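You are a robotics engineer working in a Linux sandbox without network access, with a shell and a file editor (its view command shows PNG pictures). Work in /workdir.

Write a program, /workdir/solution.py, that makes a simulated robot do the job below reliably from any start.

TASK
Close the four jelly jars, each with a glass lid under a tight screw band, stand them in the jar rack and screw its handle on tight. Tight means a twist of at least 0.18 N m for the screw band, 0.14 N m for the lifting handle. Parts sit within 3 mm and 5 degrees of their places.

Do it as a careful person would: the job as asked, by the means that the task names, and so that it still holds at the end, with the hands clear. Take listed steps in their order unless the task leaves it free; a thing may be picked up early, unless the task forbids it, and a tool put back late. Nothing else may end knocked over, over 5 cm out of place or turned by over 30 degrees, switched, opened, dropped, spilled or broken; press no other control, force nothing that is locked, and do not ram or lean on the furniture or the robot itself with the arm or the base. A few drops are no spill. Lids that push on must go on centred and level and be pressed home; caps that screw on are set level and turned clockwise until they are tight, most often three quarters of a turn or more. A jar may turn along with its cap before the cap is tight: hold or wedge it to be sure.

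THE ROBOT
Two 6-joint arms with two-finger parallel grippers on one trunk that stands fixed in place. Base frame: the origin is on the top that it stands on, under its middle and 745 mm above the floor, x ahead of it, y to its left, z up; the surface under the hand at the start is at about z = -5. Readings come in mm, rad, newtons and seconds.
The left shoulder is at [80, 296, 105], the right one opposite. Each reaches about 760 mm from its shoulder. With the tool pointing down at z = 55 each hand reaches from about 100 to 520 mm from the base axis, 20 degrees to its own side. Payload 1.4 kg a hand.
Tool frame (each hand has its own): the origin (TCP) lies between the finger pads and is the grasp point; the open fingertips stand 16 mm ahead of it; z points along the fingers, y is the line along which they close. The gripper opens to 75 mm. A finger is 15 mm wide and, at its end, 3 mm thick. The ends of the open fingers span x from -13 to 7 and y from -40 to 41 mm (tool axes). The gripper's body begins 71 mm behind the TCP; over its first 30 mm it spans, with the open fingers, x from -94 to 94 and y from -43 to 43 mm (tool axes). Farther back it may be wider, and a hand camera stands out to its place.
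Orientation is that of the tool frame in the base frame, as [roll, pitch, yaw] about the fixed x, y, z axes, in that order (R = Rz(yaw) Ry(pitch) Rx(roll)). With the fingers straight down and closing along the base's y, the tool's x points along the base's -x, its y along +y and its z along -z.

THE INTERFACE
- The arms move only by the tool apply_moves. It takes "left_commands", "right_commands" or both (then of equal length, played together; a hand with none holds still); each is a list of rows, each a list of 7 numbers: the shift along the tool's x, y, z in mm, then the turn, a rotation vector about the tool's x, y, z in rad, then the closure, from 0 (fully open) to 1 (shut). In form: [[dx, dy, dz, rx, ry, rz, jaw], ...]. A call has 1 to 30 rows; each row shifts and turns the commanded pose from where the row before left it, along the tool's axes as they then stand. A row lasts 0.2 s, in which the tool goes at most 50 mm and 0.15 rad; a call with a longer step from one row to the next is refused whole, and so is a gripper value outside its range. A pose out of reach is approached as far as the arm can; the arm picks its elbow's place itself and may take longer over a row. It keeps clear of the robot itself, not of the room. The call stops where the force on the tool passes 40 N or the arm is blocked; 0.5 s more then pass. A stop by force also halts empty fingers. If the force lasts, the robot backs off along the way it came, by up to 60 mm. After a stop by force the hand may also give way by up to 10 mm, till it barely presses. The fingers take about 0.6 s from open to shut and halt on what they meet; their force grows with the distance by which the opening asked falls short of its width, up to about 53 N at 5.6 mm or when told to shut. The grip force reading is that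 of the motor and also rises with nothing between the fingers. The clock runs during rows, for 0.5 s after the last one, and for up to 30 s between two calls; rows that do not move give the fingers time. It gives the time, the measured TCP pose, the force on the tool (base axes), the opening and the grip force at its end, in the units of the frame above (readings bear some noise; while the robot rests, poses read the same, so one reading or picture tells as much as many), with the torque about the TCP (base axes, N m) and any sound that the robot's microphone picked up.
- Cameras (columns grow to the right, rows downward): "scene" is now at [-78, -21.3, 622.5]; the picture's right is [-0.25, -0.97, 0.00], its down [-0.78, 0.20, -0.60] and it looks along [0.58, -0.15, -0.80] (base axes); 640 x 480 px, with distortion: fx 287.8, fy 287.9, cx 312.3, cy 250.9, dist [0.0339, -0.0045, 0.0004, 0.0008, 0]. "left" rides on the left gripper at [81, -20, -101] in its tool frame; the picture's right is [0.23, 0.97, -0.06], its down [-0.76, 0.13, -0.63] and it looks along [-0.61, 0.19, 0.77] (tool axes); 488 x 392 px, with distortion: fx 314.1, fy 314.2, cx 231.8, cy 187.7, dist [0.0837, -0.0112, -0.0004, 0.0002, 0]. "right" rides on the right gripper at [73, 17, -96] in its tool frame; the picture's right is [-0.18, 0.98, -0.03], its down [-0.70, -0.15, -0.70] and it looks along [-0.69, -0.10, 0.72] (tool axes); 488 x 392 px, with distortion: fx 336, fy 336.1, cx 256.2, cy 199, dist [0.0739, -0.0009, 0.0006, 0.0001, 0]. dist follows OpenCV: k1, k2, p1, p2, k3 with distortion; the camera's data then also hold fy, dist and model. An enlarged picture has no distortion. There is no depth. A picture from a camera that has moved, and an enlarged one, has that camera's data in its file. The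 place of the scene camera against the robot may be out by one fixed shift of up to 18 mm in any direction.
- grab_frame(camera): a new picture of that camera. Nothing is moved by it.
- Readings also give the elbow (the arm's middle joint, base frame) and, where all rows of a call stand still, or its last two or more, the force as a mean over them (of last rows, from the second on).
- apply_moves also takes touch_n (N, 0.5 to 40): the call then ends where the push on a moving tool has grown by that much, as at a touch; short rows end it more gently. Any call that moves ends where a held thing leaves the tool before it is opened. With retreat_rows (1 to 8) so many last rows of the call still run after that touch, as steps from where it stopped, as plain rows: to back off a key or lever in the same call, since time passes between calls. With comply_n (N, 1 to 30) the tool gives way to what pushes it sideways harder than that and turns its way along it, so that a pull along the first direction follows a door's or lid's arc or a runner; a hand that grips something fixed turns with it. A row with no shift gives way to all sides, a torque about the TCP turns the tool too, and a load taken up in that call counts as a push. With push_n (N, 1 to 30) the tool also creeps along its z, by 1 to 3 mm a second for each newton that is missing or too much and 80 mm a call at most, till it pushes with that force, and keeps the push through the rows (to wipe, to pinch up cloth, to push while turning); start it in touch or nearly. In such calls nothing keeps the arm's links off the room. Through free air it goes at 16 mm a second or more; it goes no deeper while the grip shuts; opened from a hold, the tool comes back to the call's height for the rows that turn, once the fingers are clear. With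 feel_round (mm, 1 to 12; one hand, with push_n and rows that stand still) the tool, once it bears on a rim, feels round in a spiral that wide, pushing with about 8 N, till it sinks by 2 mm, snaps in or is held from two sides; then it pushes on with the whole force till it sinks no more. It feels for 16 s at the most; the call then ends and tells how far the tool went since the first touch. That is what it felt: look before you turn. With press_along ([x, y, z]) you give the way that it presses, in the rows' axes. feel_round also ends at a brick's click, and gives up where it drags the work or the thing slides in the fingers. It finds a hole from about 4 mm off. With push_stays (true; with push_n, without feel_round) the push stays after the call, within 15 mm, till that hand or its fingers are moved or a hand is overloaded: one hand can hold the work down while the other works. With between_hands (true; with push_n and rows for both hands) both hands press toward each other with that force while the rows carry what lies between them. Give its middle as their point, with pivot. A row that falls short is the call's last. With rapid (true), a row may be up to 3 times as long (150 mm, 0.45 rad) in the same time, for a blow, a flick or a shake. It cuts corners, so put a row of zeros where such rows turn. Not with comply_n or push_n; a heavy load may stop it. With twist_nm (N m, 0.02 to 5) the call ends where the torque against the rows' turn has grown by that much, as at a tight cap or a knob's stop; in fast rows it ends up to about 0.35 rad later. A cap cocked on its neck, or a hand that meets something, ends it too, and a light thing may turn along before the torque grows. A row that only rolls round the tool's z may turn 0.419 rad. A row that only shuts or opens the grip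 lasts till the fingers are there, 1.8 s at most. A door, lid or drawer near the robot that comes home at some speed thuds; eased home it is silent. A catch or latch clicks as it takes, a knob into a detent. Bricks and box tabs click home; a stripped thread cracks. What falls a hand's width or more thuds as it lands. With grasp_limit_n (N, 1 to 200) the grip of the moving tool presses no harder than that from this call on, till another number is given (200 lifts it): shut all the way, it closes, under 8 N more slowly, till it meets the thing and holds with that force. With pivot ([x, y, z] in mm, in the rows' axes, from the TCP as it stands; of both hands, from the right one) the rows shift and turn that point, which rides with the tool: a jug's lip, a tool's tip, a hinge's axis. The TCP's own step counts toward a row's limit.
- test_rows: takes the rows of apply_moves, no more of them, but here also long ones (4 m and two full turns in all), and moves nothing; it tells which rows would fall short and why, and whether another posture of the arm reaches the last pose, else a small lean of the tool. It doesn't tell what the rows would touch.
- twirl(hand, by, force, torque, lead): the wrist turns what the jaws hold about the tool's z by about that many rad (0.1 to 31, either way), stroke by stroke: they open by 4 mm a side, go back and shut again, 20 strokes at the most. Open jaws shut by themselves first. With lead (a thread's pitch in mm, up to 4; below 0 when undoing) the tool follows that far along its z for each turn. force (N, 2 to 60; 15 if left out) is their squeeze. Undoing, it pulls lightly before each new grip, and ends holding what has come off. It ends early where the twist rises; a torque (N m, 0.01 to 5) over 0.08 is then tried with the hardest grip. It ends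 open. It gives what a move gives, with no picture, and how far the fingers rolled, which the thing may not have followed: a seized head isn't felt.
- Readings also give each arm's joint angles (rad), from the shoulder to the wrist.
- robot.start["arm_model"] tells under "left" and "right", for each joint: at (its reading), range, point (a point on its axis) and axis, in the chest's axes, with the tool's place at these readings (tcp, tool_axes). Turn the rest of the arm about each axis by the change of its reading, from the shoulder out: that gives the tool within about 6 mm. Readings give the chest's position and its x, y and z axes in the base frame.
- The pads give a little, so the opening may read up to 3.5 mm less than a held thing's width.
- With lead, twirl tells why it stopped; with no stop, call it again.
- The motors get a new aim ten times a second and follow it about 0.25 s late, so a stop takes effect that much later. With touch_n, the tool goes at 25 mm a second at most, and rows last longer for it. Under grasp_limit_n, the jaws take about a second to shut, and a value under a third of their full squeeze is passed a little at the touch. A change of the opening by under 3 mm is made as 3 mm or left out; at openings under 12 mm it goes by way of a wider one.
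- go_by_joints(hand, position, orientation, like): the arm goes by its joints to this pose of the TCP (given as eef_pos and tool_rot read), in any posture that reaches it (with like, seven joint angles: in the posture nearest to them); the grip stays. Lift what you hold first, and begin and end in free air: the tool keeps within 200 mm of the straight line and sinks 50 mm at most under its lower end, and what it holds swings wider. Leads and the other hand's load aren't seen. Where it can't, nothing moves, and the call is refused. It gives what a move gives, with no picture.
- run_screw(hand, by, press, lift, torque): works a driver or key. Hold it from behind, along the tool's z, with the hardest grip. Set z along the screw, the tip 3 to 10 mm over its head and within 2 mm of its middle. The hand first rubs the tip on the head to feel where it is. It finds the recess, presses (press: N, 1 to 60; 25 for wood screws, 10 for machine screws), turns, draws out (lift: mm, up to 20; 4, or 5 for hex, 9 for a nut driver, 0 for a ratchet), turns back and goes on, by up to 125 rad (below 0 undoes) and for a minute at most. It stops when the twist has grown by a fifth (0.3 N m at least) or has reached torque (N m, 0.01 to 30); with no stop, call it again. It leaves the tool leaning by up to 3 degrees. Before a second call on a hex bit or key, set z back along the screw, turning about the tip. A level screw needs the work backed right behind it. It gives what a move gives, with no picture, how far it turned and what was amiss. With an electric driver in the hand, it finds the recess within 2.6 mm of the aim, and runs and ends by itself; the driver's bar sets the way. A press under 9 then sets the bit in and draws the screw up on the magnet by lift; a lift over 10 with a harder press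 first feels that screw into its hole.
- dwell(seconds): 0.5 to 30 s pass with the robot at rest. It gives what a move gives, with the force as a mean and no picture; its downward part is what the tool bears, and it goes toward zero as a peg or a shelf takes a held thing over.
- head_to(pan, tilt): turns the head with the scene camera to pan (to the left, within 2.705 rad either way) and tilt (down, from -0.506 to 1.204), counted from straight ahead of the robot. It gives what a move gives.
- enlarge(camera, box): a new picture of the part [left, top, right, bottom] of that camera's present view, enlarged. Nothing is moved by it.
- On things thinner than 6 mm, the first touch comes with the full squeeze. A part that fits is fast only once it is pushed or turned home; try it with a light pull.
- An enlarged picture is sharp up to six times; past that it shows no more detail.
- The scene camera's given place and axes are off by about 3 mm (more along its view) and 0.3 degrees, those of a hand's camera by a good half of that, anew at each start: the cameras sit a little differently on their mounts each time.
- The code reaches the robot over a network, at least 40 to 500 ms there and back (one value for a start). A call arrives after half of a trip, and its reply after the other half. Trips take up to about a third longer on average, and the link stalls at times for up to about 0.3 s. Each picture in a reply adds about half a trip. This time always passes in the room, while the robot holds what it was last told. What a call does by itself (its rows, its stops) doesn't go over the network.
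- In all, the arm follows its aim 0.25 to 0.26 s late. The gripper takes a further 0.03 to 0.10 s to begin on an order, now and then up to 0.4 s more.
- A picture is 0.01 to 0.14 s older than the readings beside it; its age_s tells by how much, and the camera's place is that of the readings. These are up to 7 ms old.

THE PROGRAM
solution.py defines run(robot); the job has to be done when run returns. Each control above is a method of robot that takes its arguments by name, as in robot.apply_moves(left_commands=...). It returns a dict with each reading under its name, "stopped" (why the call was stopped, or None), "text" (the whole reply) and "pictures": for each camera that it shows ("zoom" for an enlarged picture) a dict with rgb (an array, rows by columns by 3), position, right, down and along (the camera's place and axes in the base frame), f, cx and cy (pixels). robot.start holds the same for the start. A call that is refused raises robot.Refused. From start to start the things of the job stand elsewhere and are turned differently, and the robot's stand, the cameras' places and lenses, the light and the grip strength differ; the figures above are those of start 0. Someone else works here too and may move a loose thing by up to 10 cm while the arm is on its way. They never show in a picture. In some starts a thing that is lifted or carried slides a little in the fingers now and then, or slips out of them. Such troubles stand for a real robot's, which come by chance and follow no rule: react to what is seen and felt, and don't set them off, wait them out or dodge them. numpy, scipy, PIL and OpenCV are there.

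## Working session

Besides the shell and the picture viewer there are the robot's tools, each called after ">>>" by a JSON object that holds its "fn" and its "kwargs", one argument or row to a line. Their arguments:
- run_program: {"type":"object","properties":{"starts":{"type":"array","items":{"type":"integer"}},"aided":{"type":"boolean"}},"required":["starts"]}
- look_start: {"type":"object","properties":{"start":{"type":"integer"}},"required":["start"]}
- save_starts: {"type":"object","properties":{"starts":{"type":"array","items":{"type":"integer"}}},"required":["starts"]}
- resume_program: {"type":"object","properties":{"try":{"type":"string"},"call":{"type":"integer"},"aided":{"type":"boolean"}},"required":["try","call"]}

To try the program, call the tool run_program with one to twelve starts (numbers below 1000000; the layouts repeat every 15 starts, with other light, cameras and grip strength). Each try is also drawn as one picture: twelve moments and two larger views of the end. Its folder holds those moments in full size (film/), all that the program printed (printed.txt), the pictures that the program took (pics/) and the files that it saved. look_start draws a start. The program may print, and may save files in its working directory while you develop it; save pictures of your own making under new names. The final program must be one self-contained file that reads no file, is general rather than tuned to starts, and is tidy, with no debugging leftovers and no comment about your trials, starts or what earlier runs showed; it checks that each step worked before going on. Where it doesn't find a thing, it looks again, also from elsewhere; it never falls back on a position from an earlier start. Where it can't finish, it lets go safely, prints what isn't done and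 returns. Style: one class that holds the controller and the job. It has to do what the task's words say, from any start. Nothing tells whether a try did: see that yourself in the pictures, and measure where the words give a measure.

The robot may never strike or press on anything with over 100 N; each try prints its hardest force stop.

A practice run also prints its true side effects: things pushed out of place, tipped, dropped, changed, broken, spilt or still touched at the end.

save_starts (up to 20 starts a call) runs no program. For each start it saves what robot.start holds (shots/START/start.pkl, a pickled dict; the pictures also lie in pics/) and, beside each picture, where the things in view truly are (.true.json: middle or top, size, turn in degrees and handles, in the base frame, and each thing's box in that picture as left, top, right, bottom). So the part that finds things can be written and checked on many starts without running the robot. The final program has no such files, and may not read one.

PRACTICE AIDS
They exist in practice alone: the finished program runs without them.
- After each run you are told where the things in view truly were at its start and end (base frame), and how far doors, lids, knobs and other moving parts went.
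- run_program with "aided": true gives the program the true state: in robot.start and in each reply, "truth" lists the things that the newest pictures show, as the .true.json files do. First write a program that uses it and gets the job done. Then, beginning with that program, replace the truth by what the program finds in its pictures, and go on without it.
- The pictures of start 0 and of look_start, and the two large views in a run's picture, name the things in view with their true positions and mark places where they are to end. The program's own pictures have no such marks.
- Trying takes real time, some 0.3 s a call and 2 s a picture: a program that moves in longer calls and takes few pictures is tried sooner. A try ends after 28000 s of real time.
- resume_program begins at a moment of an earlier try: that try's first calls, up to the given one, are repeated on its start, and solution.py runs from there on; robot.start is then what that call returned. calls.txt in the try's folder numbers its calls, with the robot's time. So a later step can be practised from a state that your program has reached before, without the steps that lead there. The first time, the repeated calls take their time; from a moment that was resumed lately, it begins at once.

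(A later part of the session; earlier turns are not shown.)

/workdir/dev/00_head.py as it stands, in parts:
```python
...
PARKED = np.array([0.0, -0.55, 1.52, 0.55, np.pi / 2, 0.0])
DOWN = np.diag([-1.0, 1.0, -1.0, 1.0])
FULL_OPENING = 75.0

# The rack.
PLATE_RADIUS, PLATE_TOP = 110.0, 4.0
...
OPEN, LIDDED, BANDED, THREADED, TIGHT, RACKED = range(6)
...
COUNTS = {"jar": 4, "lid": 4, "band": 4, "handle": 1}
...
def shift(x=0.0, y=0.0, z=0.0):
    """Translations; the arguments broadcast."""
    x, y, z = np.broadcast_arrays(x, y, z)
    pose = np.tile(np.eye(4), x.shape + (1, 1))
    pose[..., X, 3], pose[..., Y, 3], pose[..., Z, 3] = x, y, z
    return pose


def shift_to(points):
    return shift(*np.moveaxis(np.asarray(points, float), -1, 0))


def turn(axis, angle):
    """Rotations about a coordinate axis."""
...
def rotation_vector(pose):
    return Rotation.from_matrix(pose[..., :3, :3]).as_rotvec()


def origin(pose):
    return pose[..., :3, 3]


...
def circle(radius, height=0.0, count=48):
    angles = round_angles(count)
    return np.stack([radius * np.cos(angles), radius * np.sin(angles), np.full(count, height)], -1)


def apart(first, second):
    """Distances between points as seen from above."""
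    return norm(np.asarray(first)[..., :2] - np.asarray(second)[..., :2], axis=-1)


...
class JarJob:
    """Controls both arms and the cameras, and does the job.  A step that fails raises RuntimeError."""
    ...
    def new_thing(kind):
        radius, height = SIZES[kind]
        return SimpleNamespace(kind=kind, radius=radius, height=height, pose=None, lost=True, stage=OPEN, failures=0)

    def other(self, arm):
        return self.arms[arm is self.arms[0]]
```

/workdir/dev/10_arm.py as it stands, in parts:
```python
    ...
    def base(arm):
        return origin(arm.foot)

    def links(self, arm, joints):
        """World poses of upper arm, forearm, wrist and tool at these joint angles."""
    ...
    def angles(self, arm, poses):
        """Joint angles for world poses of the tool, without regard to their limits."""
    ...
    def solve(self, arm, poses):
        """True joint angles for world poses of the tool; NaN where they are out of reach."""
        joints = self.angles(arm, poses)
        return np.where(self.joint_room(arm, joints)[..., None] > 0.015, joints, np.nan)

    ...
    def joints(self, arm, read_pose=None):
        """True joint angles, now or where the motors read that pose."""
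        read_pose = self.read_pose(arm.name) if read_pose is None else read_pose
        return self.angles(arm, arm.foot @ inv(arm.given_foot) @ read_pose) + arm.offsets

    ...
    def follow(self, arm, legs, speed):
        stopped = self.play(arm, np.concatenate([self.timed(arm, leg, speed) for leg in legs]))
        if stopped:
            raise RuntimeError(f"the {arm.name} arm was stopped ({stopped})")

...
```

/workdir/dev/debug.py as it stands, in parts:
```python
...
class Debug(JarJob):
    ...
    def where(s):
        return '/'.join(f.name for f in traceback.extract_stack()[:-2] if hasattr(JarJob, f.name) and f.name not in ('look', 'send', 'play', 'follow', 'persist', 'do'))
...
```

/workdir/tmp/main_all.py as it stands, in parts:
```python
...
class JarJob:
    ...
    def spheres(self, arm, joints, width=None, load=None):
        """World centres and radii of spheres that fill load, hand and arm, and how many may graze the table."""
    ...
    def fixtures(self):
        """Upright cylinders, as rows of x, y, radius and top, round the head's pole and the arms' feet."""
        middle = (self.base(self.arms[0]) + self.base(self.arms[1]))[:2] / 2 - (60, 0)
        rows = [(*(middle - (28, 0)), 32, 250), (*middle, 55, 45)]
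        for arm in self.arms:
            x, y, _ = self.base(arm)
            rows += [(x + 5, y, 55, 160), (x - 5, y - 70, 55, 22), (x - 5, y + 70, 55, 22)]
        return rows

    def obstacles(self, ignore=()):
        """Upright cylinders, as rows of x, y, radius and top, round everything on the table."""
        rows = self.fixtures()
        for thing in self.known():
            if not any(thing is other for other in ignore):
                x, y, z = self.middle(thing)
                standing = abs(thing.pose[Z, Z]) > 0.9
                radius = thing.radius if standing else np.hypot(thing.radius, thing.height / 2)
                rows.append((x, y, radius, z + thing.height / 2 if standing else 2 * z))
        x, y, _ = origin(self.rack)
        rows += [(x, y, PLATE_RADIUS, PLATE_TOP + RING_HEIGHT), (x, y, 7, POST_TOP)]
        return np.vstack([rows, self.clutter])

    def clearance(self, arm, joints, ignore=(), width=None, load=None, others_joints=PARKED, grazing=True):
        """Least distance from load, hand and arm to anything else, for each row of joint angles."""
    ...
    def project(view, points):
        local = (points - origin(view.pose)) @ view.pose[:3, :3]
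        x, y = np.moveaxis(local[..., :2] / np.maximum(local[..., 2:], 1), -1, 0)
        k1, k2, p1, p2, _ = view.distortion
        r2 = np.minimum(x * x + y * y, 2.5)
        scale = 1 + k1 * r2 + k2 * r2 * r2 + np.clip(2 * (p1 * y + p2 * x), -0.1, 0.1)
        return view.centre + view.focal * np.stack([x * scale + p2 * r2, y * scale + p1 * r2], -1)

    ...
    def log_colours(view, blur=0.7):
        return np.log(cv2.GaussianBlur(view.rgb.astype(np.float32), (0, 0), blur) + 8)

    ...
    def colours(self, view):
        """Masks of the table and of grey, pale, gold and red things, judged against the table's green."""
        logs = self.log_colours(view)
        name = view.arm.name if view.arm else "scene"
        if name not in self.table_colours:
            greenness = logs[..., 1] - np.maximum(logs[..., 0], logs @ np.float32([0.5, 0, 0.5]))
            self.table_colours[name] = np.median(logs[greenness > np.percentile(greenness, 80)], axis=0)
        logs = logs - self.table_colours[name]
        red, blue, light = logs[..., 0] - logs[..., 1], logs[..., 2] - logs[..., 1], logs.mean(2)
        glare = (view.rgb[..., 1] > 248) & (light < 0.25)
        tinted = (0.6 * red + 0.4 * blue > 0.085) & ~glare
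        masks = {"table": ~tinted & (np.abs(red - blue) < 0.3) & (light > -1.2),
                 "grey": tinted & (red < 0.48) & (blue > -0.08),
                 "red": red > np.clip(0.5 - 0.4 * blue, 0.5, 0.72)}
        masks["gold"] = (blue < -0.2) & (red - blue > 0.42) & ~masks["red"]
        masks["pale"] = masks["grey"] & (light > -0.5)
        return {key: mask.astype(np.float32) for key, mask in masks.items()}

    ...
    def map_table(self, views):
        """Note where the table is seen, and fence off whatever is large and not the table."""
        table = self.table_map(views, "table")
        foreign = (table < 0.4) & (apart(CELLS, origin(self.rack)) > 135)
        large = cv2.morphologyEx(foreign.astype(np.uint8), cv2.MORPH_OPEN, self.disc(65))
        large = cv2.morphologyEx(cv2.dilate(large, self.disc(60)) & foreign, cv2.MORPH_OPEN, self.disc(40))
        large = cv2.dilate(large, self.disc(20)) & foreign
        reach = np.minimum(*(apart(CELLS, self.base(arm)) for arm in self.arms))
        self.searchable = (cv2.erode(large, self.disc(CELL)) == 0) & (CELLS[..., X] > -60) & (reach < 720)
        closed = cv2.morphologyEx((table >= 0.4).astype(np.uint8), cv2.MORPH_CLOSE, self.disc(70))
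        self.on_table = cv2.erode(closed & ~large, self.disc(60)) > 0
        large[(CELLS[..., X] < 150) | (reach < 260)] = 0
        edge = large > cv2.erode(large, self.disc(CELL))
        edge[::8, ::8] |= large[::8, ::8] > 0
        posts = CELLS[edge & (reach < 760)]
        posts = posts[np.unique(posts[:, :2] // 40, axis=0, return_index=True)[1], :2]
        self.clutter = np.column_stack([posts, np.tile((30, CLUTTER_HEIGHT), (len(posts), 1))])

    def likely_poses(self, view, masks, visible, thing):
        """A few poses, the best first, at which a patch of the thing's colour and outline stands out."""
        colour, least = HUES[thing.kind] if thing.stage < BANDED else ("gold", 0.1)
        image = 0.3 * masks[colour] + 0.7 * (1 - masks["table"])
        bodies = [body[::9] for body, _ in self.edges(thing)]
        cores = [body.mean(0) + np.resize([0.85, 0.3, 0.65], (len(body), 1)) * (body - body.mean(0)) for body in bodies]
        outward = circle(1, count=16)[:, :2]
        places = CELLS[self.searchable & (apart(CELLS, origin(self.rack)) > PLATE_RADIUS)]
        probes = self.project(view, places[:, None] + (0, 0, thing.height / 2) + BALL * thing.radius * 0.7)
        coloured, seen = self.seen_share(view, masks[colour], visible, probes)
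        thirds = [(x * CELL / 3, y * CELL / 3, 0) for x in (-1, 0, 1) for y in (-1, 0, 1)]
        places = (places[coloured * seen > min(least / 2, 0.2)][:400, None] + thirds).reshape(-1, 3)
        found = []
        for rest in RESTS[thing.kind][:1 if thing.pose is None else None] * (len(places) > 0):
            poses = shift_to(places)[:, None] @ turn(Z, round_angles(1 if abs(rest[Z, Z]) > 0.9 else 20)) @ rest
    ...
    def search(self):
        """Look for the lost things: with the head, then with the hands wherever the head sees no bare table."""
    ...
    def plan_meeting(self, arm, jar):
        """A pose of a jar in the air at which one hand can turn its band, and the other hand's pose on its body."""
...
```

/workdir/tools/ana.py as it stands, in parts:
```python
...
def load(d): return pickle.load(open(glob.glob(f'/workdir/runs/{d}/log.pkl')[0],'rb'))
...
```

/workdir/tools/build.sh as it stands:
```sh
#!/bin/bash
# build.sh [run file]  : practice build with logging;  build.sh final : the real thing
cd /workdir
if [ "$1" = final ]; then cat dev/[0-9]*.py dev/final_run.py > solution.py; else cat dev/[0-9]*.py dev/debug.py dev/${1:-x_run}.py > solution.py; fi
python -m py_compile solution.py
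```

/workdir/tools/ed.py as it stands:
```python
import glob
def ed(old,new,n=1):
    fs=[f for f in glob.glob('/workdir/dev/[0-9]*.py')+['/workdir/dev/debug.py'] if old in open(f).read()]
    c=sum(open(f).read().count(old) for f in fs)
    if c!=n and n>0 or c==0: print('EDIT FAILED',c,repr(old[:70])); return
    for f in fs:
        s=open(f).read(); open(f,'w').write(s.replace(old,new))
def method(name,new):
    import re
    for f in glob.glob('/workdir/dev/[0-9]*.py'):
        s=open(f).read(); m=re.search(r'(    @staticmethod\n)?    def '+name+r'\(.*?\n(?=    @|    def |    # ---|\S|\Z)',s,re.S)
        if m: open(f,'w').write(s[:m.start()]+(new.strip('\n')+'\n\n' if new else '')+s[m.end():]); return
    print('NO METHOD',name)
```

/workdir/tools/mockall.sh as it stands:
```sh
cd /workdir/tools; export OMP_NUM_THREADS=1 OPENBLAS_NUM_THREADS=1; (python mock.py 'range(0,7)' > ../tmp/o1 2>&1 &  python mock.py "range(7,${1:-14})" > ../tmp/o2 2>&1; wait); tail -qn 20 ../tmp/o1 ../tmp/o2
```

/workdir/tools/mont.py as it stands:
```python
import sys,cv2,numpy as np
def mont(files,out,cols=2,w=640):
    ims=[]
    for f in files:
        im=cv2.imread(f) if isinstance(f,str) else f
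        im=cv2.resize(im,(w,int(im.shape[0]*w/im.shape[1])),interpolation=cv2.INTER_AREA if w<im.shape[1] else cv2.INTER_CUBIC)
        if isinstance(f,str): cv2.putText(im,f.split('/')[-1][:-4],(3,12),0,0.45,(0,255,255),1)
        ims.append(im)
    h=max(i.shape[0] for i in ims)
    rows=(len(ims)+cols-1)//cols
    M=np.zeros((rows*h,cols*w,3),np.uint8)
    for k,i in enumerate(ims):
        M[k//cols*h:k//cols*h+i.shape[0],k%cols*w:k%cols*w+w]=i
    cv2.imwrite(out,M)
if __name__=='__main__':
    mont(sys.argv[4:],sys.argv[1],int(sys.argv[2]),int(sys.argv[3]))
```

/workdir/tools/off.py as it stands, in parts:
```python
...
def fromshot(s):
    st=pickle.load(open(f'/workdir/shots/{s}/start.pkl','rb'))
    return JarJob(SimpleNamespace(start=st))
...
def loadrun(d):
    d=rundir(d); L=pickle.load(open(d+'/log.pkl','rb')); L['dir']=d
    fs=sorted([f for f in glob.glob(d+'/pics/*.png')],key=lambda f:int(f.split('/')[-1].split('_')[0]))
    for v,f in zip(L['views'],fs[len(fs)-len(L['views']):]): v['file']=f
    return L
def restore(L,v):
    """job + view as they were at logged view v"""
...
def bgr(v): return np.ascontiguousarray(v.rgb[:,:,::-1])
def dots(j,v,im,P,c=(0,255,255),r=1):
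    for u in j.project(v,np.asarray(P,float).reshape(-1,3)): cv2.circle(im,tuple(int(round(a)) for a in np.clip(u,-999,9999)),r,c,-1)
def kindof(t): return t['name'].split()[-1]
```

View /workdir/runs/018_start35/film.png

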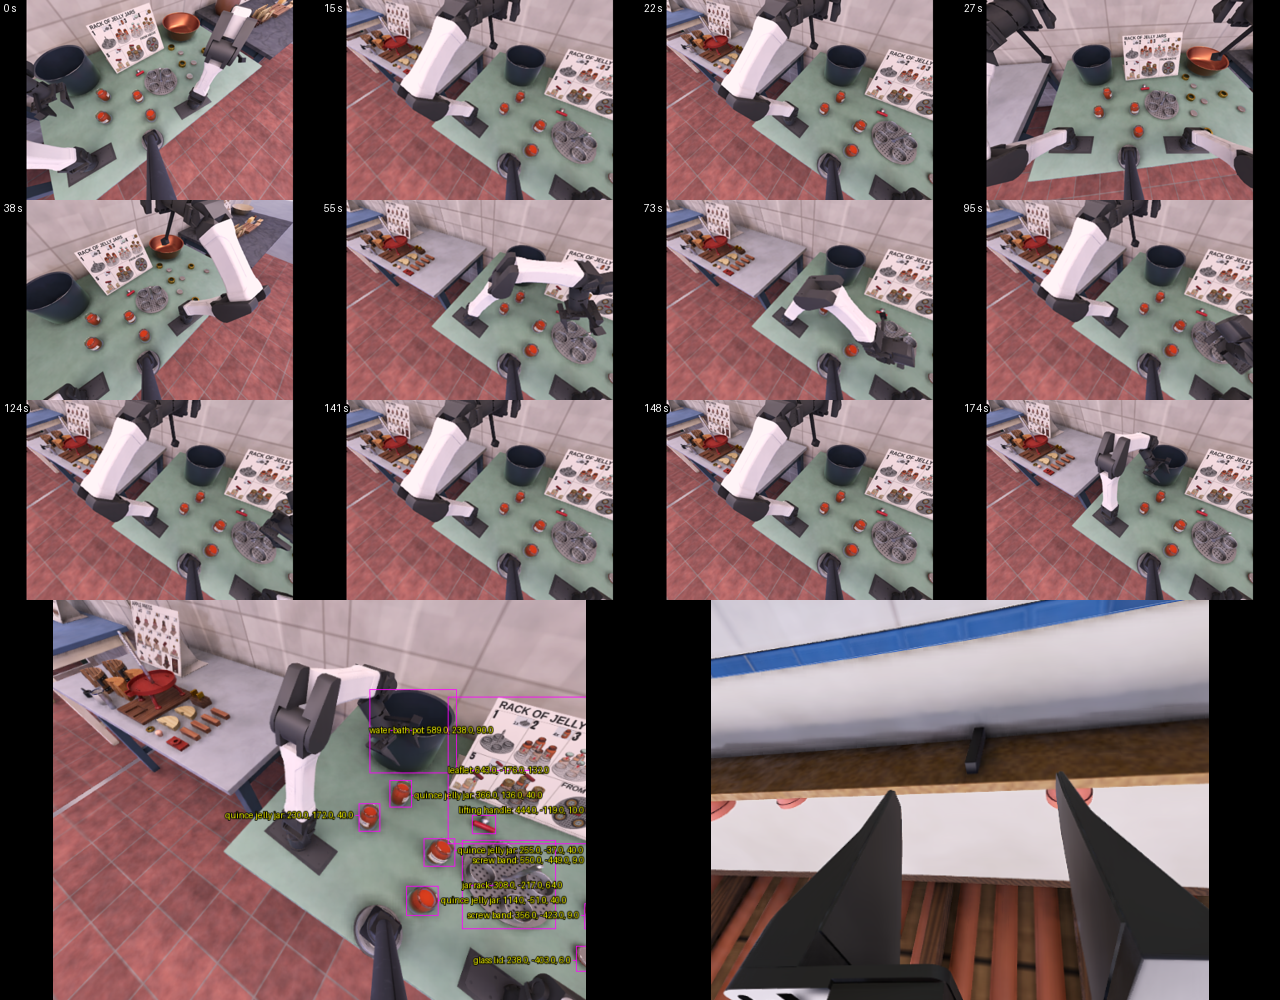

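```bash
cd /workdir/tools && cat > clut.py <<'E'
from off import *
def clutter_picture(name):
    L=loadrun(name); V=[v for v in L['views'] if v['where']=='survey/turn_head']
    W=[restore(L,v) for v in V[:5]]; j=W[-1][0]; j.rack=L['views'][-1]['state']['rack'] if 0 else [v for v in L['views'] if v['state']['rack'] is not None][0]['state']['rack']
    j.table_colours=L['state']['table_colours']; W=[w for _,w in W]
    for w in W: w.pose=shift(z=L['state']['scene_lift'])@w.given
    j.map_table(W); w=W[2]; im=bgr(w); m=j.colours(w)['table']; im2=im.copy(); im2[m>0]=(0,160,0)
    dots(j,w,im2,np.insert(j.clutter[:,:2],2,0,axis=1),(0,0,255),3)
    return j,W,np.hstack([im,im2])
if __name__=='__main__':
    j,W,im=clutter_picture(sys.argv[1]); cv2.imwrite('../tmp/m.png',im)
    w=W[2]; l=j.log_colours(w)-j.table_colours['scene']
    for p in [(586,244,20),(480,244,100),(460,244,20),(300,300,0),(200,-100,0)]:
        u=j.project(w,np.array(p,float)).astype(int); c=l[u[1],u[0]]; print(p,w.rgb[u[1],u[0]],c[0]-c[1],c[2]-c[1],c.mean())
E
python clut.py 018_start35
```

```text
(586, 244, 20) [49 53 67] 0.019684315 0.27005434 -0.9300451
(480, 244, 100) [47 55 69] -0.045331955 0.26086712 -0.9150095
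(460, 244, 20) [43 51 52] -0.05913496 0.08041382 -1.0493698
(300, 300, 0) [148 163 153] 0.00023460388 -0.003262043 0.005184015
(200, -100, 0) [153 168 157] 0.0026965141 -0.0015769005 0.03176244
```

View /workdir/tmp/m.png

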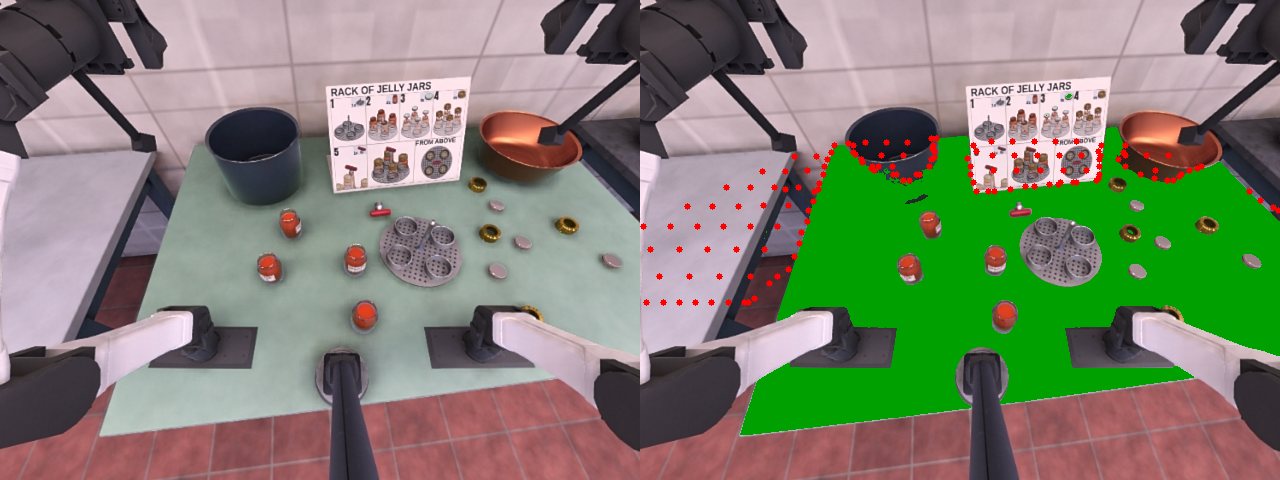

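```bash
cd /workdir/tools && cat > fence.py <<'E'
from off import *
LAY=pickle.load(open('/workdir/tmp/layouts.pkl','rb'))
def setup(d):
    L=loadrun(d); V=[v for v in L['views'] if v['where']=='survey/turn_head' and v['state']['rack'] is None]
    W=[restore(L,v) for v in V[:5]]; j=W[-1][0]; j.rack=[v for v in L['views'] if v['state']['rack'] is not None][0]['state']['rack']
    W=[w for _,w in W]; j.table_colours={}; j.colours(W[-3])
    for w in W: w.pose=shift(z=L['state'].get('scene_lift',0))@w.given
    j.map_table(W); return L,j,W
if __name__=='__main__':
  ims=[]
  for d in sorted(glob.glob('/workdir/runs/'+sys.argv[1])):
    d=d.split('/')[-1]; L,j,W=setup(d); k=int(d.split('start')[1])%15; out=[]
    off=origin(j.rack)[:2]-[t for t in LAY[k] if kindof(t)=='rack'][0]['centre'][:2]
    for t in LAY[k]:
        c=np.array(t['centre'][:2])+off
        if kindof(t) in('pot','pan'):
            P=circle(131 if kindof(t)=='pot' else 154)[:,:2]+c; b=min((j.base(a)[:2] for a in j.arms),key=lambda b:norm(b-c)); P=P[(norm(P-b,axis=1)<min(680,norm(c-b)))]
            if len(P): out.append(f"{kindof(t)} {np.max(apart(P[:,None],j.clutter).min(1)-30):.0f}")
    g=min(apart(np.array(t['centre'][:2])+off,j.clutter).min()-30 for t in LAY[k] if kindof(t) in COUNTS)
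    print(d,k,out,'nearest thing',round(g),len(j.clutter),j.on_table.sum())
    w=W[-3]; im=bgr(w); m=j.colours(w)['table']; im[m>0]=im[m>0]*np.array((.3,1,.3)); dots(j,w,im,np.insert(j.clutter[:,:2],2,0,axis=1),(0,0,255),3); ims.append(cv2.resize(im[60:420],(400,225),interpolation=cv2.INTER_AREA))
  while len(ims)%4: ims.append(ims[0]*0)
  cv2.imwrite('../tmp/m.png',np.vstack([np.hstack(ims[i:i+4]) for i in range(0,len(ims),4)]))
E
python - <<'E'
from ed import *
ed("(light > -1.2)","(light > (-1.2 if view.arm else -0.55))")
E
python fence.py '01[45]_*'; python - <<'E'
from off import *
L=loadrun('018_start35')
for v in L['views'][-8:]: print(v['n'],v['where'],v['name'],v['file'][-16:],origin(v['pose']),origin(v['pose'])-v['pose'][:3,2]*v['pose'][2,3]/v['pose'][2,2])
E
python fence.py '01[45]_*' >/dev/null
```

```text
014_start34 4 ['pot -0', 'pan 27'] nearest thing 150 138 4202
014_start40 10 ['pan 26', 'pot 9'] nearest thing 63 164 4063
015_start30 0 ['pot 12', 'pan 29'] nearest thing 66 140 4595
015_start31 1 ['pot -0', 'pan 21'] nearest thing 66 173 4072
015_start32 2 ['pan 16'] nearest thing 43 140 4362
015_start33 3 ['pot 5', 'pan 12'] nearest thing 54 170 4338
015_start35 5 ['pot 5', 'pan 26'] nearest thing 40 161 4118
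64 survey/calibrate right cs/079_right.png [ 118.35 -207.97  174.24] [ 299.53 -302.73    0.  ]
67 search/turn_head scene cs/083_scene.png [-77.     0.1  609.39] [357.68   0.54   0.  ]
69 search/turn_head scene cs/085_scene.png [-93.9  -50.2  609.39] [ 252.33 -313.12    0.  ]
71 search/turn_head scene cs/087_scene.png [-93.9   50.3  609.39] [252.21 313.58   0.  ]
73 search right cs/089_right.png [ 122.96 -824.86  255.38] [ 168.92 -830.17    0.  ]
75 search right cs/092_right.png [ 103.52 -771.48  249.58] [ 158.77 -758.13    0.  ]
77 search right cs/094_right.png [  51.58 -513.51  250.05] [ 110.8  -487.26    0.  ]
80 search left ics/098_left.png [399.38 149.12 294.12] [425.8 170.6   0. ]Traceback (most recent call last):
  File "/workdir/tools/fence.py", line 12, in <module>
    d=d.split('/')[-1]; L,j,W=setup(d); k=int(d.split('start')[1])%15; out=[]
                              ~~~~~^^^
  File "/workdir/tools/fence.py", line 5, in setup
    W=[restore(L,v) for v in V[:5]]; j=W[-1][0]; j.rack=[v for v in L['views'] if v['state']['rack'] is not None][0]['state']['rack']
                                                        ~~~~~~~~~~~~~~~~~~~~~~~~~~~~~~~~~~~~~~~~~~~~~~~~~~~~~~~~~^^^
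IndexError: list index out of range
Traceback (most recent call last):
  File "/workdir/tools/fence.py", line 12, in <module>
    d=d.split('/')[-1]; L,j,W=setup(d); k=int(d.split('start')[1])%15; out=[]
                              ~~~~~^^^
  File "/workdir/tools/fence.py", line 5, in setup
    W=[restore(L,v) for v in V[:5]]; j=W[-1][0]; j.rack=[v for v in L['views'] if v['state']['rack'] is not None][0]['state']['rack']
                                                        ~~~~~~~~~~~~~~~~~~~~~~~~~~~~~~~~~~~~~~~~~~~~~~~~~~~~~~~~~^^^
IndexError: list index out of range
```

View /workdir/tmp/m.png

```text
The path /workdir/tmp/m.png does not exist. Please provide a valid path.
```

```bash
cd /workdir/tools && sed -i "s/    d=d.split('\/')\[-1\]; L,j,W=setup(d);/    if '015_start36' in d: continue\n    d=d.split('\/')[-1]; L,j,W=setup(d);/" fence.py && python fence.py '01[456]_*' | tail -9; python -c "
import cv2,numpy as np
a=[cv2.imread(f'/workdir/runs/018_start35/pics/{n}.png') for n in ('089_right','094_right','098_left')]; cv2.imwrite('/workdir/tmp/n.png',np.hstack(a))"
```

```text
015_start37 7 ['pan 14', 'pot -6'] nearest thing 0 150 3827
015_start38 8 ['pan 28', 'pot -0'] nearest thing 14 159 3880
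015_start39 9 ['pot 4', 'pan 55'] nearest thing 38 186 3532
015_start41 11 ['pot 13', 'pan 27'] nearest thing 47 171 3473
015_start42 12 ['pan 15', 'pot -2'] nearest thing 45 135 4141
015_start43 13 ['pot 6', 'pan 17'] nearest thing -5 167 3773
016_start44 14 ['pan 18', 'pot 5'] nearest thing 65 196 4652
016_start46 1 ['pot 14', 'pan 17'] nearest thing 53 210 4405
016_start51 6 ['pan 25'] nearest thing 156 187 5644
```

View /workdir/tmp/m.png

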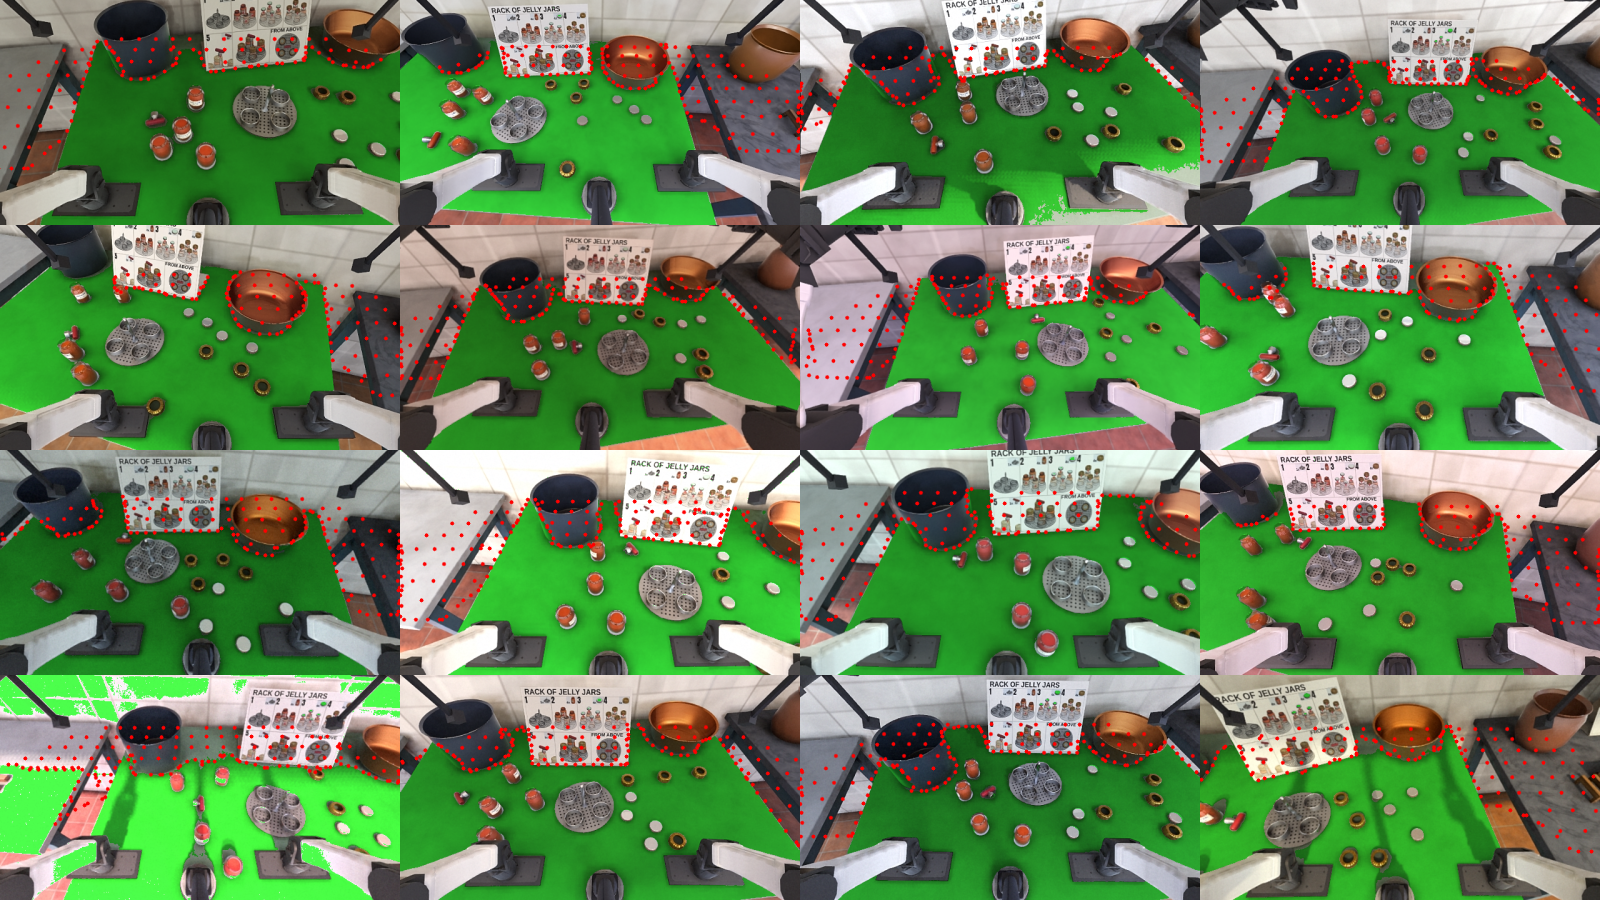

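View /workdir/tmp/n.png

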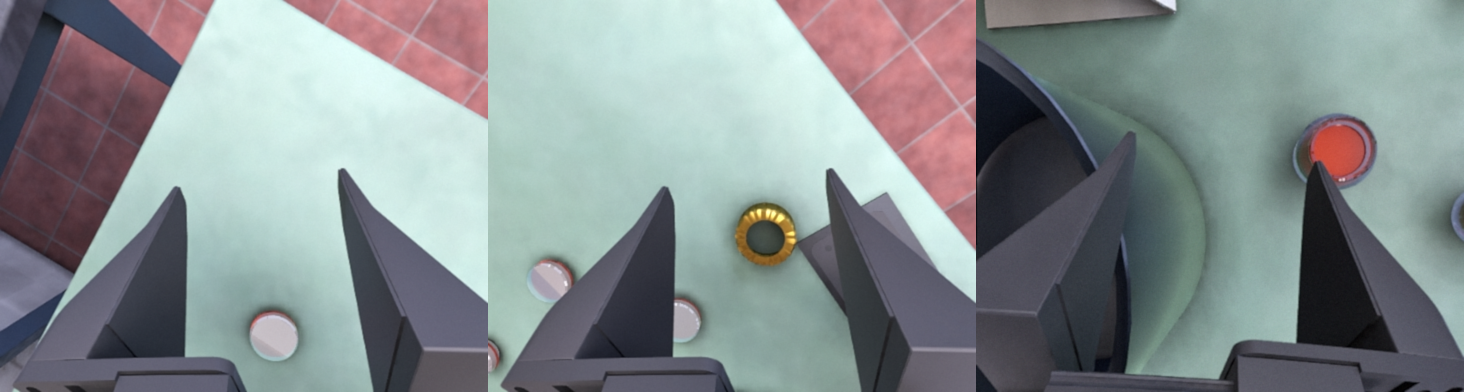

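```bash
cd /workdir && python - <<'E'
import sys; sys.path.insert(0,'tools')
from ed import *
ed("""        cores = [body.mean(0) + np.resize([0.85, 0.3, 0.65], (len(body), 1)) * (body - body.mean(0)) for body in bodies]
""","""        solid, depths = (bodies[:1], [0.9, 0.75]) if thing.kind == "band" else (bodies, [0.85, 0.3, 0.65])
        cores = [body.mean(0) + np.resize(depths, (len(body), 1)) * (body - body.mean(0)) for body in solid]
""")
ed("foreign = (table < 0.4)","foreign = (table < 0.22)")
ed("(reach < 760)]","(reach < 820)]")
E
cat > dev/x_probe.py <<'E'
import re
def run(robot):
    j=JarJob(robot); out=[]; j.rack=shift(2000,0,0); j.things=[]
    for arm in j.arms:
        start = j.joints(arm); raised = np.append(start[0], PARKED[1:])
        j.follow(arm, [np.linspace(start, raised, 41), np.linspace(raised, PARKED, 41)], 0.88)
    R=np.random.default_rng(1)
    def probe(arm,q0,q1,tag):
        path=np.vstack([np.linspace(j.joints(arm,arm.command),q0,6)[1:],np.linspace(q0,q1,26)[1:]]); P=j.links(arm,path)[-1]
        st=inv(np.concatenate([[arm.command],P[:-1]]))@P
        rows=[[*map(float,r),0.] for r in np.hstack([origin(st),rotation_vector(st)])]
        try: t=robot.test_rows(**{arm.name+'_commands':rows})['text']
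        except robot.Refused as e: t='REF '+str(e)
        out.append(dict(tag=tag,h=arm.name,path=path,other=j.joints(j.other(arm)),text=t))
    def sample(arm,lo,hi,tilt):
        while True:
            p=R.uniform(lo,hi); P=shift_to(p)@turn(Z,R.uniform(-3.2,3.2))@turn(Y,R.uniform(0,tilt))@DOWN@turn(Z,R.uniform(-3.2,3.2))
            q=j.solve(arm,P)
            if np.isfinite(q[0]): return q,P
    for arm in j.arms:
        n=0
        while n<90:
            q1,P=sample(arm,(-20,-450,10),(200,450,200),0.9)
            q0=j.solve(arm,shift(130)@P)
            if np.isfinite(q0[0]) and j.clearance(arm,q1[None],grazing=True)[0]<10 and j.clearance(arm,q0[None],grazing=True)[0]>12: probe(arm,q0,q1,'body'); n+=1
    arm,holder=j.arms[1],j.arms[0]
    jar=j.new_thing('jar'); jar.pose=shift(300,0,0); jar.stage=THREADED; jar.height=97.
    m,h=j.plan_meeting(arm,jar); m,h=shift(z=90)@m,shift(z=90)@h
    j.follow(holder,[np.linspace(j.joints(holder,holder.command),j.angles(holder,h),41)],.8)
    n=0; c=origin(h); oq=j.joints(holder); t0=time.time()
    while n<130 and time.time()-t0<300:
        q1,P=sample(arm,c-(150,100,20),c+(100,200,120),1.0)
        q0=j.solve(arm,shift(*R.uniform((-30,-110,0),(60,-60,70)))@P)
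        if np.isfinite(q0[0]) and j.clearance(arm,q1[None],others_joints=oq)[0]<-5 and j.clearance(arm,q0[None],others_joints=oq)[0]>50: probe(arm,q0,q1,'hand'); n+=1
    pickle.dump(out,open('probe.pkl','wb')); print(out[3]['text'][:700])
E
tools/build.sh x_probe; cd tools; python fence.py '01[456]_*'
```

```text
014_start34 4 ['pot -0', 'pan 27'] nearest thing 150 164 4208
014_start40 10 ['pan 25', 'pot 9'] nearest thing 66 199 4076
015_start30 0 ['pot 12', 'pan 29'] nearest thing 66 169 4605
015_start31 1 ['pot -0', 'pan 21'] nearest thing 66 202 4095
015_start32 2 ['pan 16'] nearest thing 43 170 4373
015_start33 3 ['pot 5', 'pan 12'] nearest thing 54 204 4347
015_start35 5 ['pot 5', 'pan 26'] nearest thing 40 204 4129
015_start37 7 ['pan 14', 'pot -6'] nearest thing 0 184 3832
015_start38 8 ['pan 34', 'pot -0'] nearest thing 23 197 3896
015_start39 9 ['pot 4', 'pan 55'] nearest thing 46 210 3545
015_start41 11 ['pot 13', 'pan 27'] nearest thing 47 197 3478
015_start42 12 ['pan 25', 'pot -2'] nearest thing 45 165 4166
015_start43 13 ['pot -6', 'pan 17'] nearest thing -5 198 3812
016_start44 14 ['pan 18', 'pot 5'] nearest thing 65 229 4659
016_start46 1 ['pot 14', 'pan 17'] nearest thing 53 243 4436
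016_start51 6 ['pan 25'] nearest thing 156 226 5651
```

>>> {"fn": "run_program", "kwargs": {
  "starts": [4],
  "aided": true
}}

```text
start 4: the program ran to its end; ended at 38 s after 313 calls; force stops 0; side effects: none; picture: runs/019_start4/film.png
truly, at the start (base frame, mm): jar rack middle [352.0, -196.0, 64.0], turned 81.0 degrees; quince jelly jar middle [167.0, 6.0, 40.0], turned 95.0 degrees; quince jelly jar middle [255.0, 80.0, 40.0], turned -70.0 degrees; glass lid middle [405.0, -698.0, 6.0], turned 39.0 degrees; quince jelly jar middle [194.0, 138.0, 40.0], turned 60.0 degrees; glass lid middle [197.0, -525.0, 6.0], turned -144.0 degrees; quince jelly jar middle [379.0, 42.0, 40.0], turned -95.0 degrees; screw band middle [267.0, -675.0, 9.0], turned -45.0 degrees; screw band middle [400.0, -504.0, 9.0], turned 6.0 degrees; screw band middle [423.0, -416.0, 9.0], turned -167.0 degrees; screw band middle [171.0, -607.0, 9.0], turned -3.0 degrees; lifting handle middle [313.0, 178.0, 9.0], turned -77.0 degrees; water bath pot middle [634.0, 276.0, 90.0], turned -112.0 degrees; leaflet middle [671.0, -186.0, 131.0], turned -82.0 degrees; copper preserving pan middle [682.0, -627.0, 52.0], turned -54.0 degrees
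truly, at the end (base frame, mm): jar rack middle [352.0, -196.0, 64.0], turned 81.0 degrees; quince jelly jar middle [167.0, 6.0, 40.0], turned 95.0 degrees; glass lid middle [145.0, -406.0, 6.0], turned 29.0 degrees; quince jelly jar middle [255.0, 80.0, 40.0], turned -70.0 degrees; glass lid middle [405.0, -698.0, 6.0], turned 39.0 degrees; quince jelly jar middle [194.0, 138.0, 40.0], turned 60.0 degrees; glass lid middle [197.0, -525.0, 6.0], turned -144.0 degrees; quince jelly jar middle [379.0, 42.0, 40.0], turned -95.0 degrees; glass lid middle [245.0, -423.0, 6.0], turned -113.0 degrees; screw band middle [267.0, -675.0, 9.0], turned -45.0 degrees; screw band middle [400.0, -504.0, 9.0], turned 6.0 degrees; screw band middle [423.0, -416.0, 9.0], turned -167.0 degrees; screw band middle [171.0, -607.0, 9.0], turned -3.0 degrees; lifting handle middle [313.0, 178.0, 9.0], turned -77.0 degrees; leaflet middle [671.0, -186.0, 131.0], turned -82.0 degrees; water bath pot middle [634.0, 276.0, 90.0], turned -112.0 degrees
left hand would fall short: row 8, 9, 10, 11, 12, 13, 14, 15, 16, 17, 18, 19, 20, 21, 22, 23, 24, 25, 26, 27, 28, 29, 30 (row 8: the arm would meet the robot's body; short by 6.0 mm and 0.0 rad; no clear posture reaches the last pose from here)
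```

```bash
cd /workdir/tools && cat > probe.py <<'E'
from off import *
import re,collections
O=pickle.load(open('/workdir/runs/019_start4/probe.pkl','rb')); j=fromshot(4); j.rack=shift(2000,0,0); j.things=[]
print(collections.Counter((o['tag'],re.sub(r'[\d., ]+',' ',o['text'].split('(')[-1])[:60]) for o in O))
B=[]
for o in O:
    m=re.search(r'\(row (\d+): the arm would meet ([^;]*); short by ([\d.]+)',o['text']); a=j.arms[o['h']=='right']
    if m and int(m[1])>5:
        k=int(m[1])-1; P=j.links(a,o['path'][k-1:k+1])[-1]; f=np.clip(1-float(m[3])/norm(origin(P[1])-origin(P[0])),0,1); q=o['path'][k-1]*(1-f)+f*o['path'][k]
        B.append((o['tag'],m[2],a,q,o['other']))
    elif m and int(m[1])==5: B.append((o['tag'],'early '+m[2],a,o['path'][4],o['other']))
if __name__=='__main__':
  for tag in ('body','hand'):
    R=[]
    for t,what,a,q,oq in B:
        if t!=tag: continue
        c,r,_=j.spheres(a,q); cy=np.array(j.fixtures()); aside=np.hypot(c[:,None,0]-cy[:,0],c[:,None,1]-cy[:,1])-cy[:,2]; ab=c[:,None,2]-cy[:,3]
        g=np.where((aside>0)&(ab>0),np.hypot(aside,ab),np.maximum(aside,ab))-r[:,None]; i,f=np.unravel_index(g.argmin(),g.shape)
        oc,orr,_=j.spheres(j.other(a),oq); h=norm(c[:,None]-oc,axis=2)-r[:,None]-orr; u,v=np.unravel_index(h.argmin(),h.shape)
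        R.append((min(g.min(),h.min()),f"{what[-14:]} {a.name[0]} fix{f} s{i} {g.min():.0f} at {c[i].round()} | arm s{u}-s{v} {h.min():.0f} tcp{origin(j.links(a,q)[-1]).round()}"))
    R.sort(key=lambda x:-x[0]); print(tag,len(R),np.percentile([r[0] for r in R],[0,25,50,75,100]))
    for r in R[:22 if tag=='body' else 10]: print(' ',r[1])
E
python probe.py
```

```text
Counter({('body', "row : the arm would meet the robot's body; short by mm and r"): 132, ('hand', 'every row is in reach'): 111, ('body', 'every row is in reach'): 42, ('hand', 'row : the arm would meet the other arm; short by mm and rad;'): 19, ('body', 'row : the arm would meet the other arm; short by mm and rad;'): 6})
body 138 [-37.28  -5.64   1.54  12.36  35.15]
  e robot's body l fix4 s1 35 at [ 97. 392.  61.] | arm s41-s41 454 tcp[133. 409.  72.]
  e robot's body l fix0 s34 35 at [ 79.  14. 263.] | arm s33-s40 248 tcp[ 82. 117.  71.]
  e robot's body r fix0 s23 34 at [ 52.  37. 140.] | arm s33-s40 167 tcp[141.  18.  65.]
  e robot's body r fix1 s21 32 at [72. 23. 84.] | arm s35-s40 116 tcp[147.  47.  38.]
  e robot's body l fix4 s1 31 at [ 99. 394.  57.] | arm s41-s41 503 tcp[138. 386.  45.]
  e robot's body l fix2 s20 31 at [142. 239.  69.] | arm s33-s40 428 tcp[227. 227.  39.]
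  e robot's body r fix0 s1 30 at [36. 15. 90.] | arm s34-s30 242 tcp[74.  1. 79.]
  e robot's body l fix0 s1 30 at [37. -5. 82.] | arm s30-s40 218 tcp[ 66. -32.  94.]
  e robot's body l fix1 s14 29 at [ 70. -33.  76.] | arm s33-s40 203 tcp[118. -75.  57.]
  e robot's body r fix0 s23 29 at [ 54. -12. 120.] | arm s33-s40 226 tcp[127. -29.  29.]
  e robot's body l fix1 s14 29 at [79. 33. 66.] | arm s33-s40 242 tcp[134.   7.  37.]
  e robot's body l fix4 s9 29 at [115. 406.  54.] | arm s41-s41 377 tcp[157. 436.  62.]
  e robot's body l fix4 s0 27 at [ 91. 407.  53.] | arm s41-s41 529 tcp[127. 422.  42.]
  e robot's body l fix2 s19 26 at [142. 352.  74.] | arm s41-s41 467 tcp[200. 344.  20.]
  e robot's body l fix0 s30 25 at [ 33.  46. 223.] | arm s34-s30 220 tcp[61.  9. 96.]
  e robot's body r fix1 s21 25 at [67. 21. 78.] | arm s35-s40 107 tcp[153.  31.  47.]
  e robot's body r fix2 s19 24 at [110. 221. 127.] | arm s33-s40 88 tcp[122. 174.  63.]
  e robot's body r fix6 s1 22 at [  71. -419.   48.] | arm s41-s41 517 tcp[ 102. -446.   50.]
  e robot's body l fix3 s1 22 at [ 91. 190.  48.] | arm s35-s40 257 tcp[ 60. 162.  50.]
  e robot's body l fix1 s20 21 at [72. -3. 74.] | arm s34-s40 185 tcp[126. -44.  12.]
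  the other arm l fix5 s22 21 at [ 160. -276.  118.] | arm s34-s30 144 tcp[ 241. -315.   42.]
  e robot's body r fix0 s30 18 at [ 42.   8. 107.] | arm s34-s40 130 tcp[173.  37.  98.]
hand 19 [-28.45 -16.82  -8.7   -2.23   6.58]
  the other arm r fix5 s40 105 at [  93. -259.  307.] | arm s15-s22 7 tcp[341.  17. 267.]
  the other arm r fix0 s30 104 at [115.   1. 304.] | arm s14-s34 6 tcp[178. 120. 296.]
  the other arm r fix5 s40 97 at [ 137. -226.  291.] | arm s22-s15 -2 tcp[ 409. -100.  177.]
  the other arm r fix5 s40 99 at [ 121. -235.  298.] | arm s22-s15 -2 tcp[388. -93. 179.]
  the other arm r fix5 s40 106 at [  88. -262.  308.] | arm s4-s33 -2 tcp[309.  42. 296.]
  the other arm r fix5 s40 105 at [  95. -259.  307.] | arm s22-s9 -2 tcp[430. -91. 210.]
  the other arm r fix5 s40 108 at [  72. -271.  310.] | arm s0-s22 -5 tcp[279.  44. 308.]
  the other arm r fix5 s40 108 at [  66. -269.  310.] | arm s1-s22 -8 tcp[275.  48. 303.]
  the other arm r fix5 s40 104 at [  90. -246.  306.] | arm s21-s14 -8 tcp[292. -95. 184.]
  the other arm r fix5 s40 105 at [  87. -250.  307.] | arm s11-s22 -9 tcp[319. -22. 272.]
```

```bash
cd /workdir/tools && python - <<'E'
from ed import *
ed("""rows += [(x + 5, y, 55, 160), (x - 5, y - 70, 55, 22), (x - 5, y + 70, 55, 22)]""",
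"""rows += [(x + 5, y, 55, 160)] + [(x + dx, y + dy, 28, 22) for dx in (-22, 8) for dy in (-88, -50, 50, 88)]""")
ed("""        rows = self.fixtures()
""","""        rows = [(x, y, radius + BODY_GAP, top + BODY_GAP) for x, y, radius, top in self.fixtures()]
""")
ed("(*(middle - (28, 0)), 32, 250), (*middle, 55, 45)","(*(middle - (22, 0)), 34, 250), (*middle, 58, 48)")
ed("FULL_OPENING = 75.0\n","FULL_OPENING = 75.0\nBODY_GAP = 24.0\n")
E
cat > probe2.py <<'E'
from probe import *
def gap(a,q):
    c,r,_=j.spheres(a,q); cy=j.obstacles(); aside=np.hypot(c[...,None,0]-cy[:,0],c[...,None,1]-cy[:,1])-cy[:,2]; ab=c[...,None,2]-cy[:,3]
    return np.where((aside>0)&(ab>0),np.hypot(aside,ab),np.maximum(aside,ab))-r[:,None]
G=[(gap(a,q).min().round(),*map(int,np.unravel_index(gap(a,q).argmin(),gap(a,q).shape))) for t,w,a,q,oq in B if t=='body']
print(np.percentile([g[0] for g in G],[0,25,50,75,90,100]),np.array(sorted(G)[-10:]).tolist())
E
python probe2.py; cd ..; bash tools/mockall.sh 15 | sed -E 's/^([0-9]+) .*(.{130})$/\1 ... \2/'
```

```text
Counter({('body', "row : the arm would meet the robot's body; short by mm and r"): 132, ('hand', 'every row is in reach'): 111, ('body', 'every row is in reach'): 42, ('hand', 'row : the arm would meet the other arm; short by mm and rad;'): 19, ('body', 'row : the arm would meet the other arm; short by mm and rad;'): 6})
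[-69.   -32.75 -23.   -14.    -3.    11.  ] [[-2.0, 38.0, 0.0], [-0.0, 19.0, 2.0], [1.0, 9.0, 10.0], [2.0, 19.0, 2.0], [2.0, 23.0, 0.0], [2.0, 34.0, 0.0], [3.0, 0.0, 10.0], [5.0, 29.0, 2.0], [7.0, 1.0, 10.0], [11.0, 1.0, 9.0]]
0 ... [ 314 -250   80]21 Rj30:3 Rj20:2 Lj20:1 Rj10:0 Lh>55:14 Rh25:2 rS100/39 rS130/52 rS75/32 | sim 746s cpu 30s jar z/tilt [197.  11.]
1 ... 103   79]14 Rj15:1 Rj15:1 Rj5:0 Rj5:0 Lh>114:23 Rh>55:5 Rh20:1 rS100/22 rS130/43 rS75/33 | sim 808s cpu 34s jar z/tilt [118.   1.]
2 ... 10:0 M[370 188  90]17 Lj10:0 Lj10:0 Lj5:0 Lj5:0 Lh>64:5 Lh20:2 lS100/33 lS100/29 lS75/22 | sim 794s cpu 32s jar z/tilt [205.   1.]
3 ... Rl5:1 Rb10:6 M[ 238 -233  111]14 Rj0:0 Rj0:0 Rj0:0 Rj0:1 Lh>55:10 Rh5:0 rS100/11 rS200/0 | sim 820s cpu 36s jar z/tilt [168.   4.]
4 ... >0:6 Rj>0:6 Rj>0:6 Rj>0:6 Rj>0:6 Rj>0:6 Rj>0:6 Rj>0:6 Rj>0:6 Rj>0:6 Rj>0:6 Rj>0:6 Rj>0:6 | sim 796s cpu 60s jar z/tilt [169.  11.]
5 ... l5:0 ERR no hand gets at a band ['next_step', 'close_jar', 'cover', 'bring', 'relocate'] | sim 651s cpu 28s jar z/tilt [181.  11.]
6 ... 11 Rl0:0 Rb10:4 M[177 -36  85]26 Lj0:0 Lj0:0 Lj0:0 Lj5:1 Lh>99:21 Lh>63:4 Lh20:1 lS75/22 | sim 781s cpu 45s jar z/tilt [215.  11.]
7 ...  M[331 147  87]12 ERR no hand gets at a jar ['next_step', 'close_jar', 'bring', 'relocate'] | sim 178s cpu 8s jar z/tilt [90.  0.]
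8 ... 77]22 ERR no hand gets at a lid ['next_step', 'close_jar', 'cover', 'bring', 'relocate'] | sim 302s cpu 16s jar z/tilt [109.   0.]
9 ... Rj0:0 Rj0:8 Rh>114:29 Rh>55:4 Rh20:1 rS100/29 rS75/22 rS75/29 rS100/18 rS100/22 rS100/22 | sim 871s cpu 44s jar z/tilt [175.  11.]
10 ... b10:5 M[185 -32  60]38 Lj0:0 Lj0:0 Lj0:0 Lj10:1 Lh>55:4 Lh15:1 lS100/18 lS100/29 lS75/18 | sim 745s cpu 32s jar z/tilt [191.   0.]
11 ...  87]23 Rj5:0 Rj5:0 Rj5:0 Rj20:4 Rh>55:7 Rh20:1 rS75/29 rS75/25 rS100/25 rS75/25 rS100/25 | sim 808s cpu 36s jar z/tilt [169.  11.]
12 ... 64]25 ERR no hand gets at a lid ['next_step', 'close_jar', 'cover', 'bring', 'relocate'] | sim 465s cpu 21s jar z/tilt [170.   1.]
13 ... ht arm ['next_step', 'close_jar', 'bring', 'relocate', 'set_down', 'set_down', 'travel'] | sim 160s cpu 15s jar z/tilt [118.   1.]
14 ...  M[330 233  60]39 ERR no hand gets at a jar ['next_step', 'close_jar', 'bring', 'relocate'] | sim 114s cpu 5s jar z/tilt [62.  0.]
```

```bash
cd /workdir/tools && cat > probe3.py <<'E'
from probe import *
# free space: all sphere positions known to be accepted
F=[]
for o in O:
    if o['tag']!='body': continue
    m=re.search(r'\(row (\d+)',o['text']); a=j.arms[o['h']=='right']; k=int(m[1])-1 if m else 30
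    if k>0:
        c,r,_=j.spheres(a,o['path'][:k]); F.append(np.concatenate([c,np.broadcast_to(r[:,None],c.shape[:2]+(1,))],2)[:,:36].reshape(-1,4))
for t,w,a,q,oq in B:
    if t=='body' and 'early' not in w: c,r,_=j.spheres(a,q); F.append(np.c_[c,r][:36])
F=np.vstack(F); F[:,1]=abs(F[:,1]); ims=[]
for z in (10,30,50,70,100,150,220,300):
    im=np.full((2*260,2*500,3),255,np.uint8)
    for x,y,zz,r in F[abs(F[:,2]-z)<F[:,3]+3]: cv2.circle(im,(int(2*y),int(2*(200-x))),int(2*np.sqrt(max(r*r-(zz-z)**2,4))),(150,220,150),-1)
    for x,y,r,t in j.obstacles()[:-2]:
        if t>z: cv2.circle(im,(int(2*y),int(2*(200-x))),int(2*r),(0,0,255),1)
    for g in range(0,501,50): cv2.line(im,(2*g,0),(2*g,520),(200,200,200)); cv2.line(im,(0,2*g),(1000,2*g),(200,200,200))
    cv2.putText(im,str(z),(5,500),0,1,(0,0,0),2); ims.append(cv2.resize(im,None,fx=.55,fy=.55,interpolation=cv2.INTER_AREA))
cv2.imwrite('../tmp/m.png',np.vstack([np.hstack(ims[i:i+2]) for i in range(0,8,2)]))
E
python probe3.py >/dev/null
```

```text
(no output)
```

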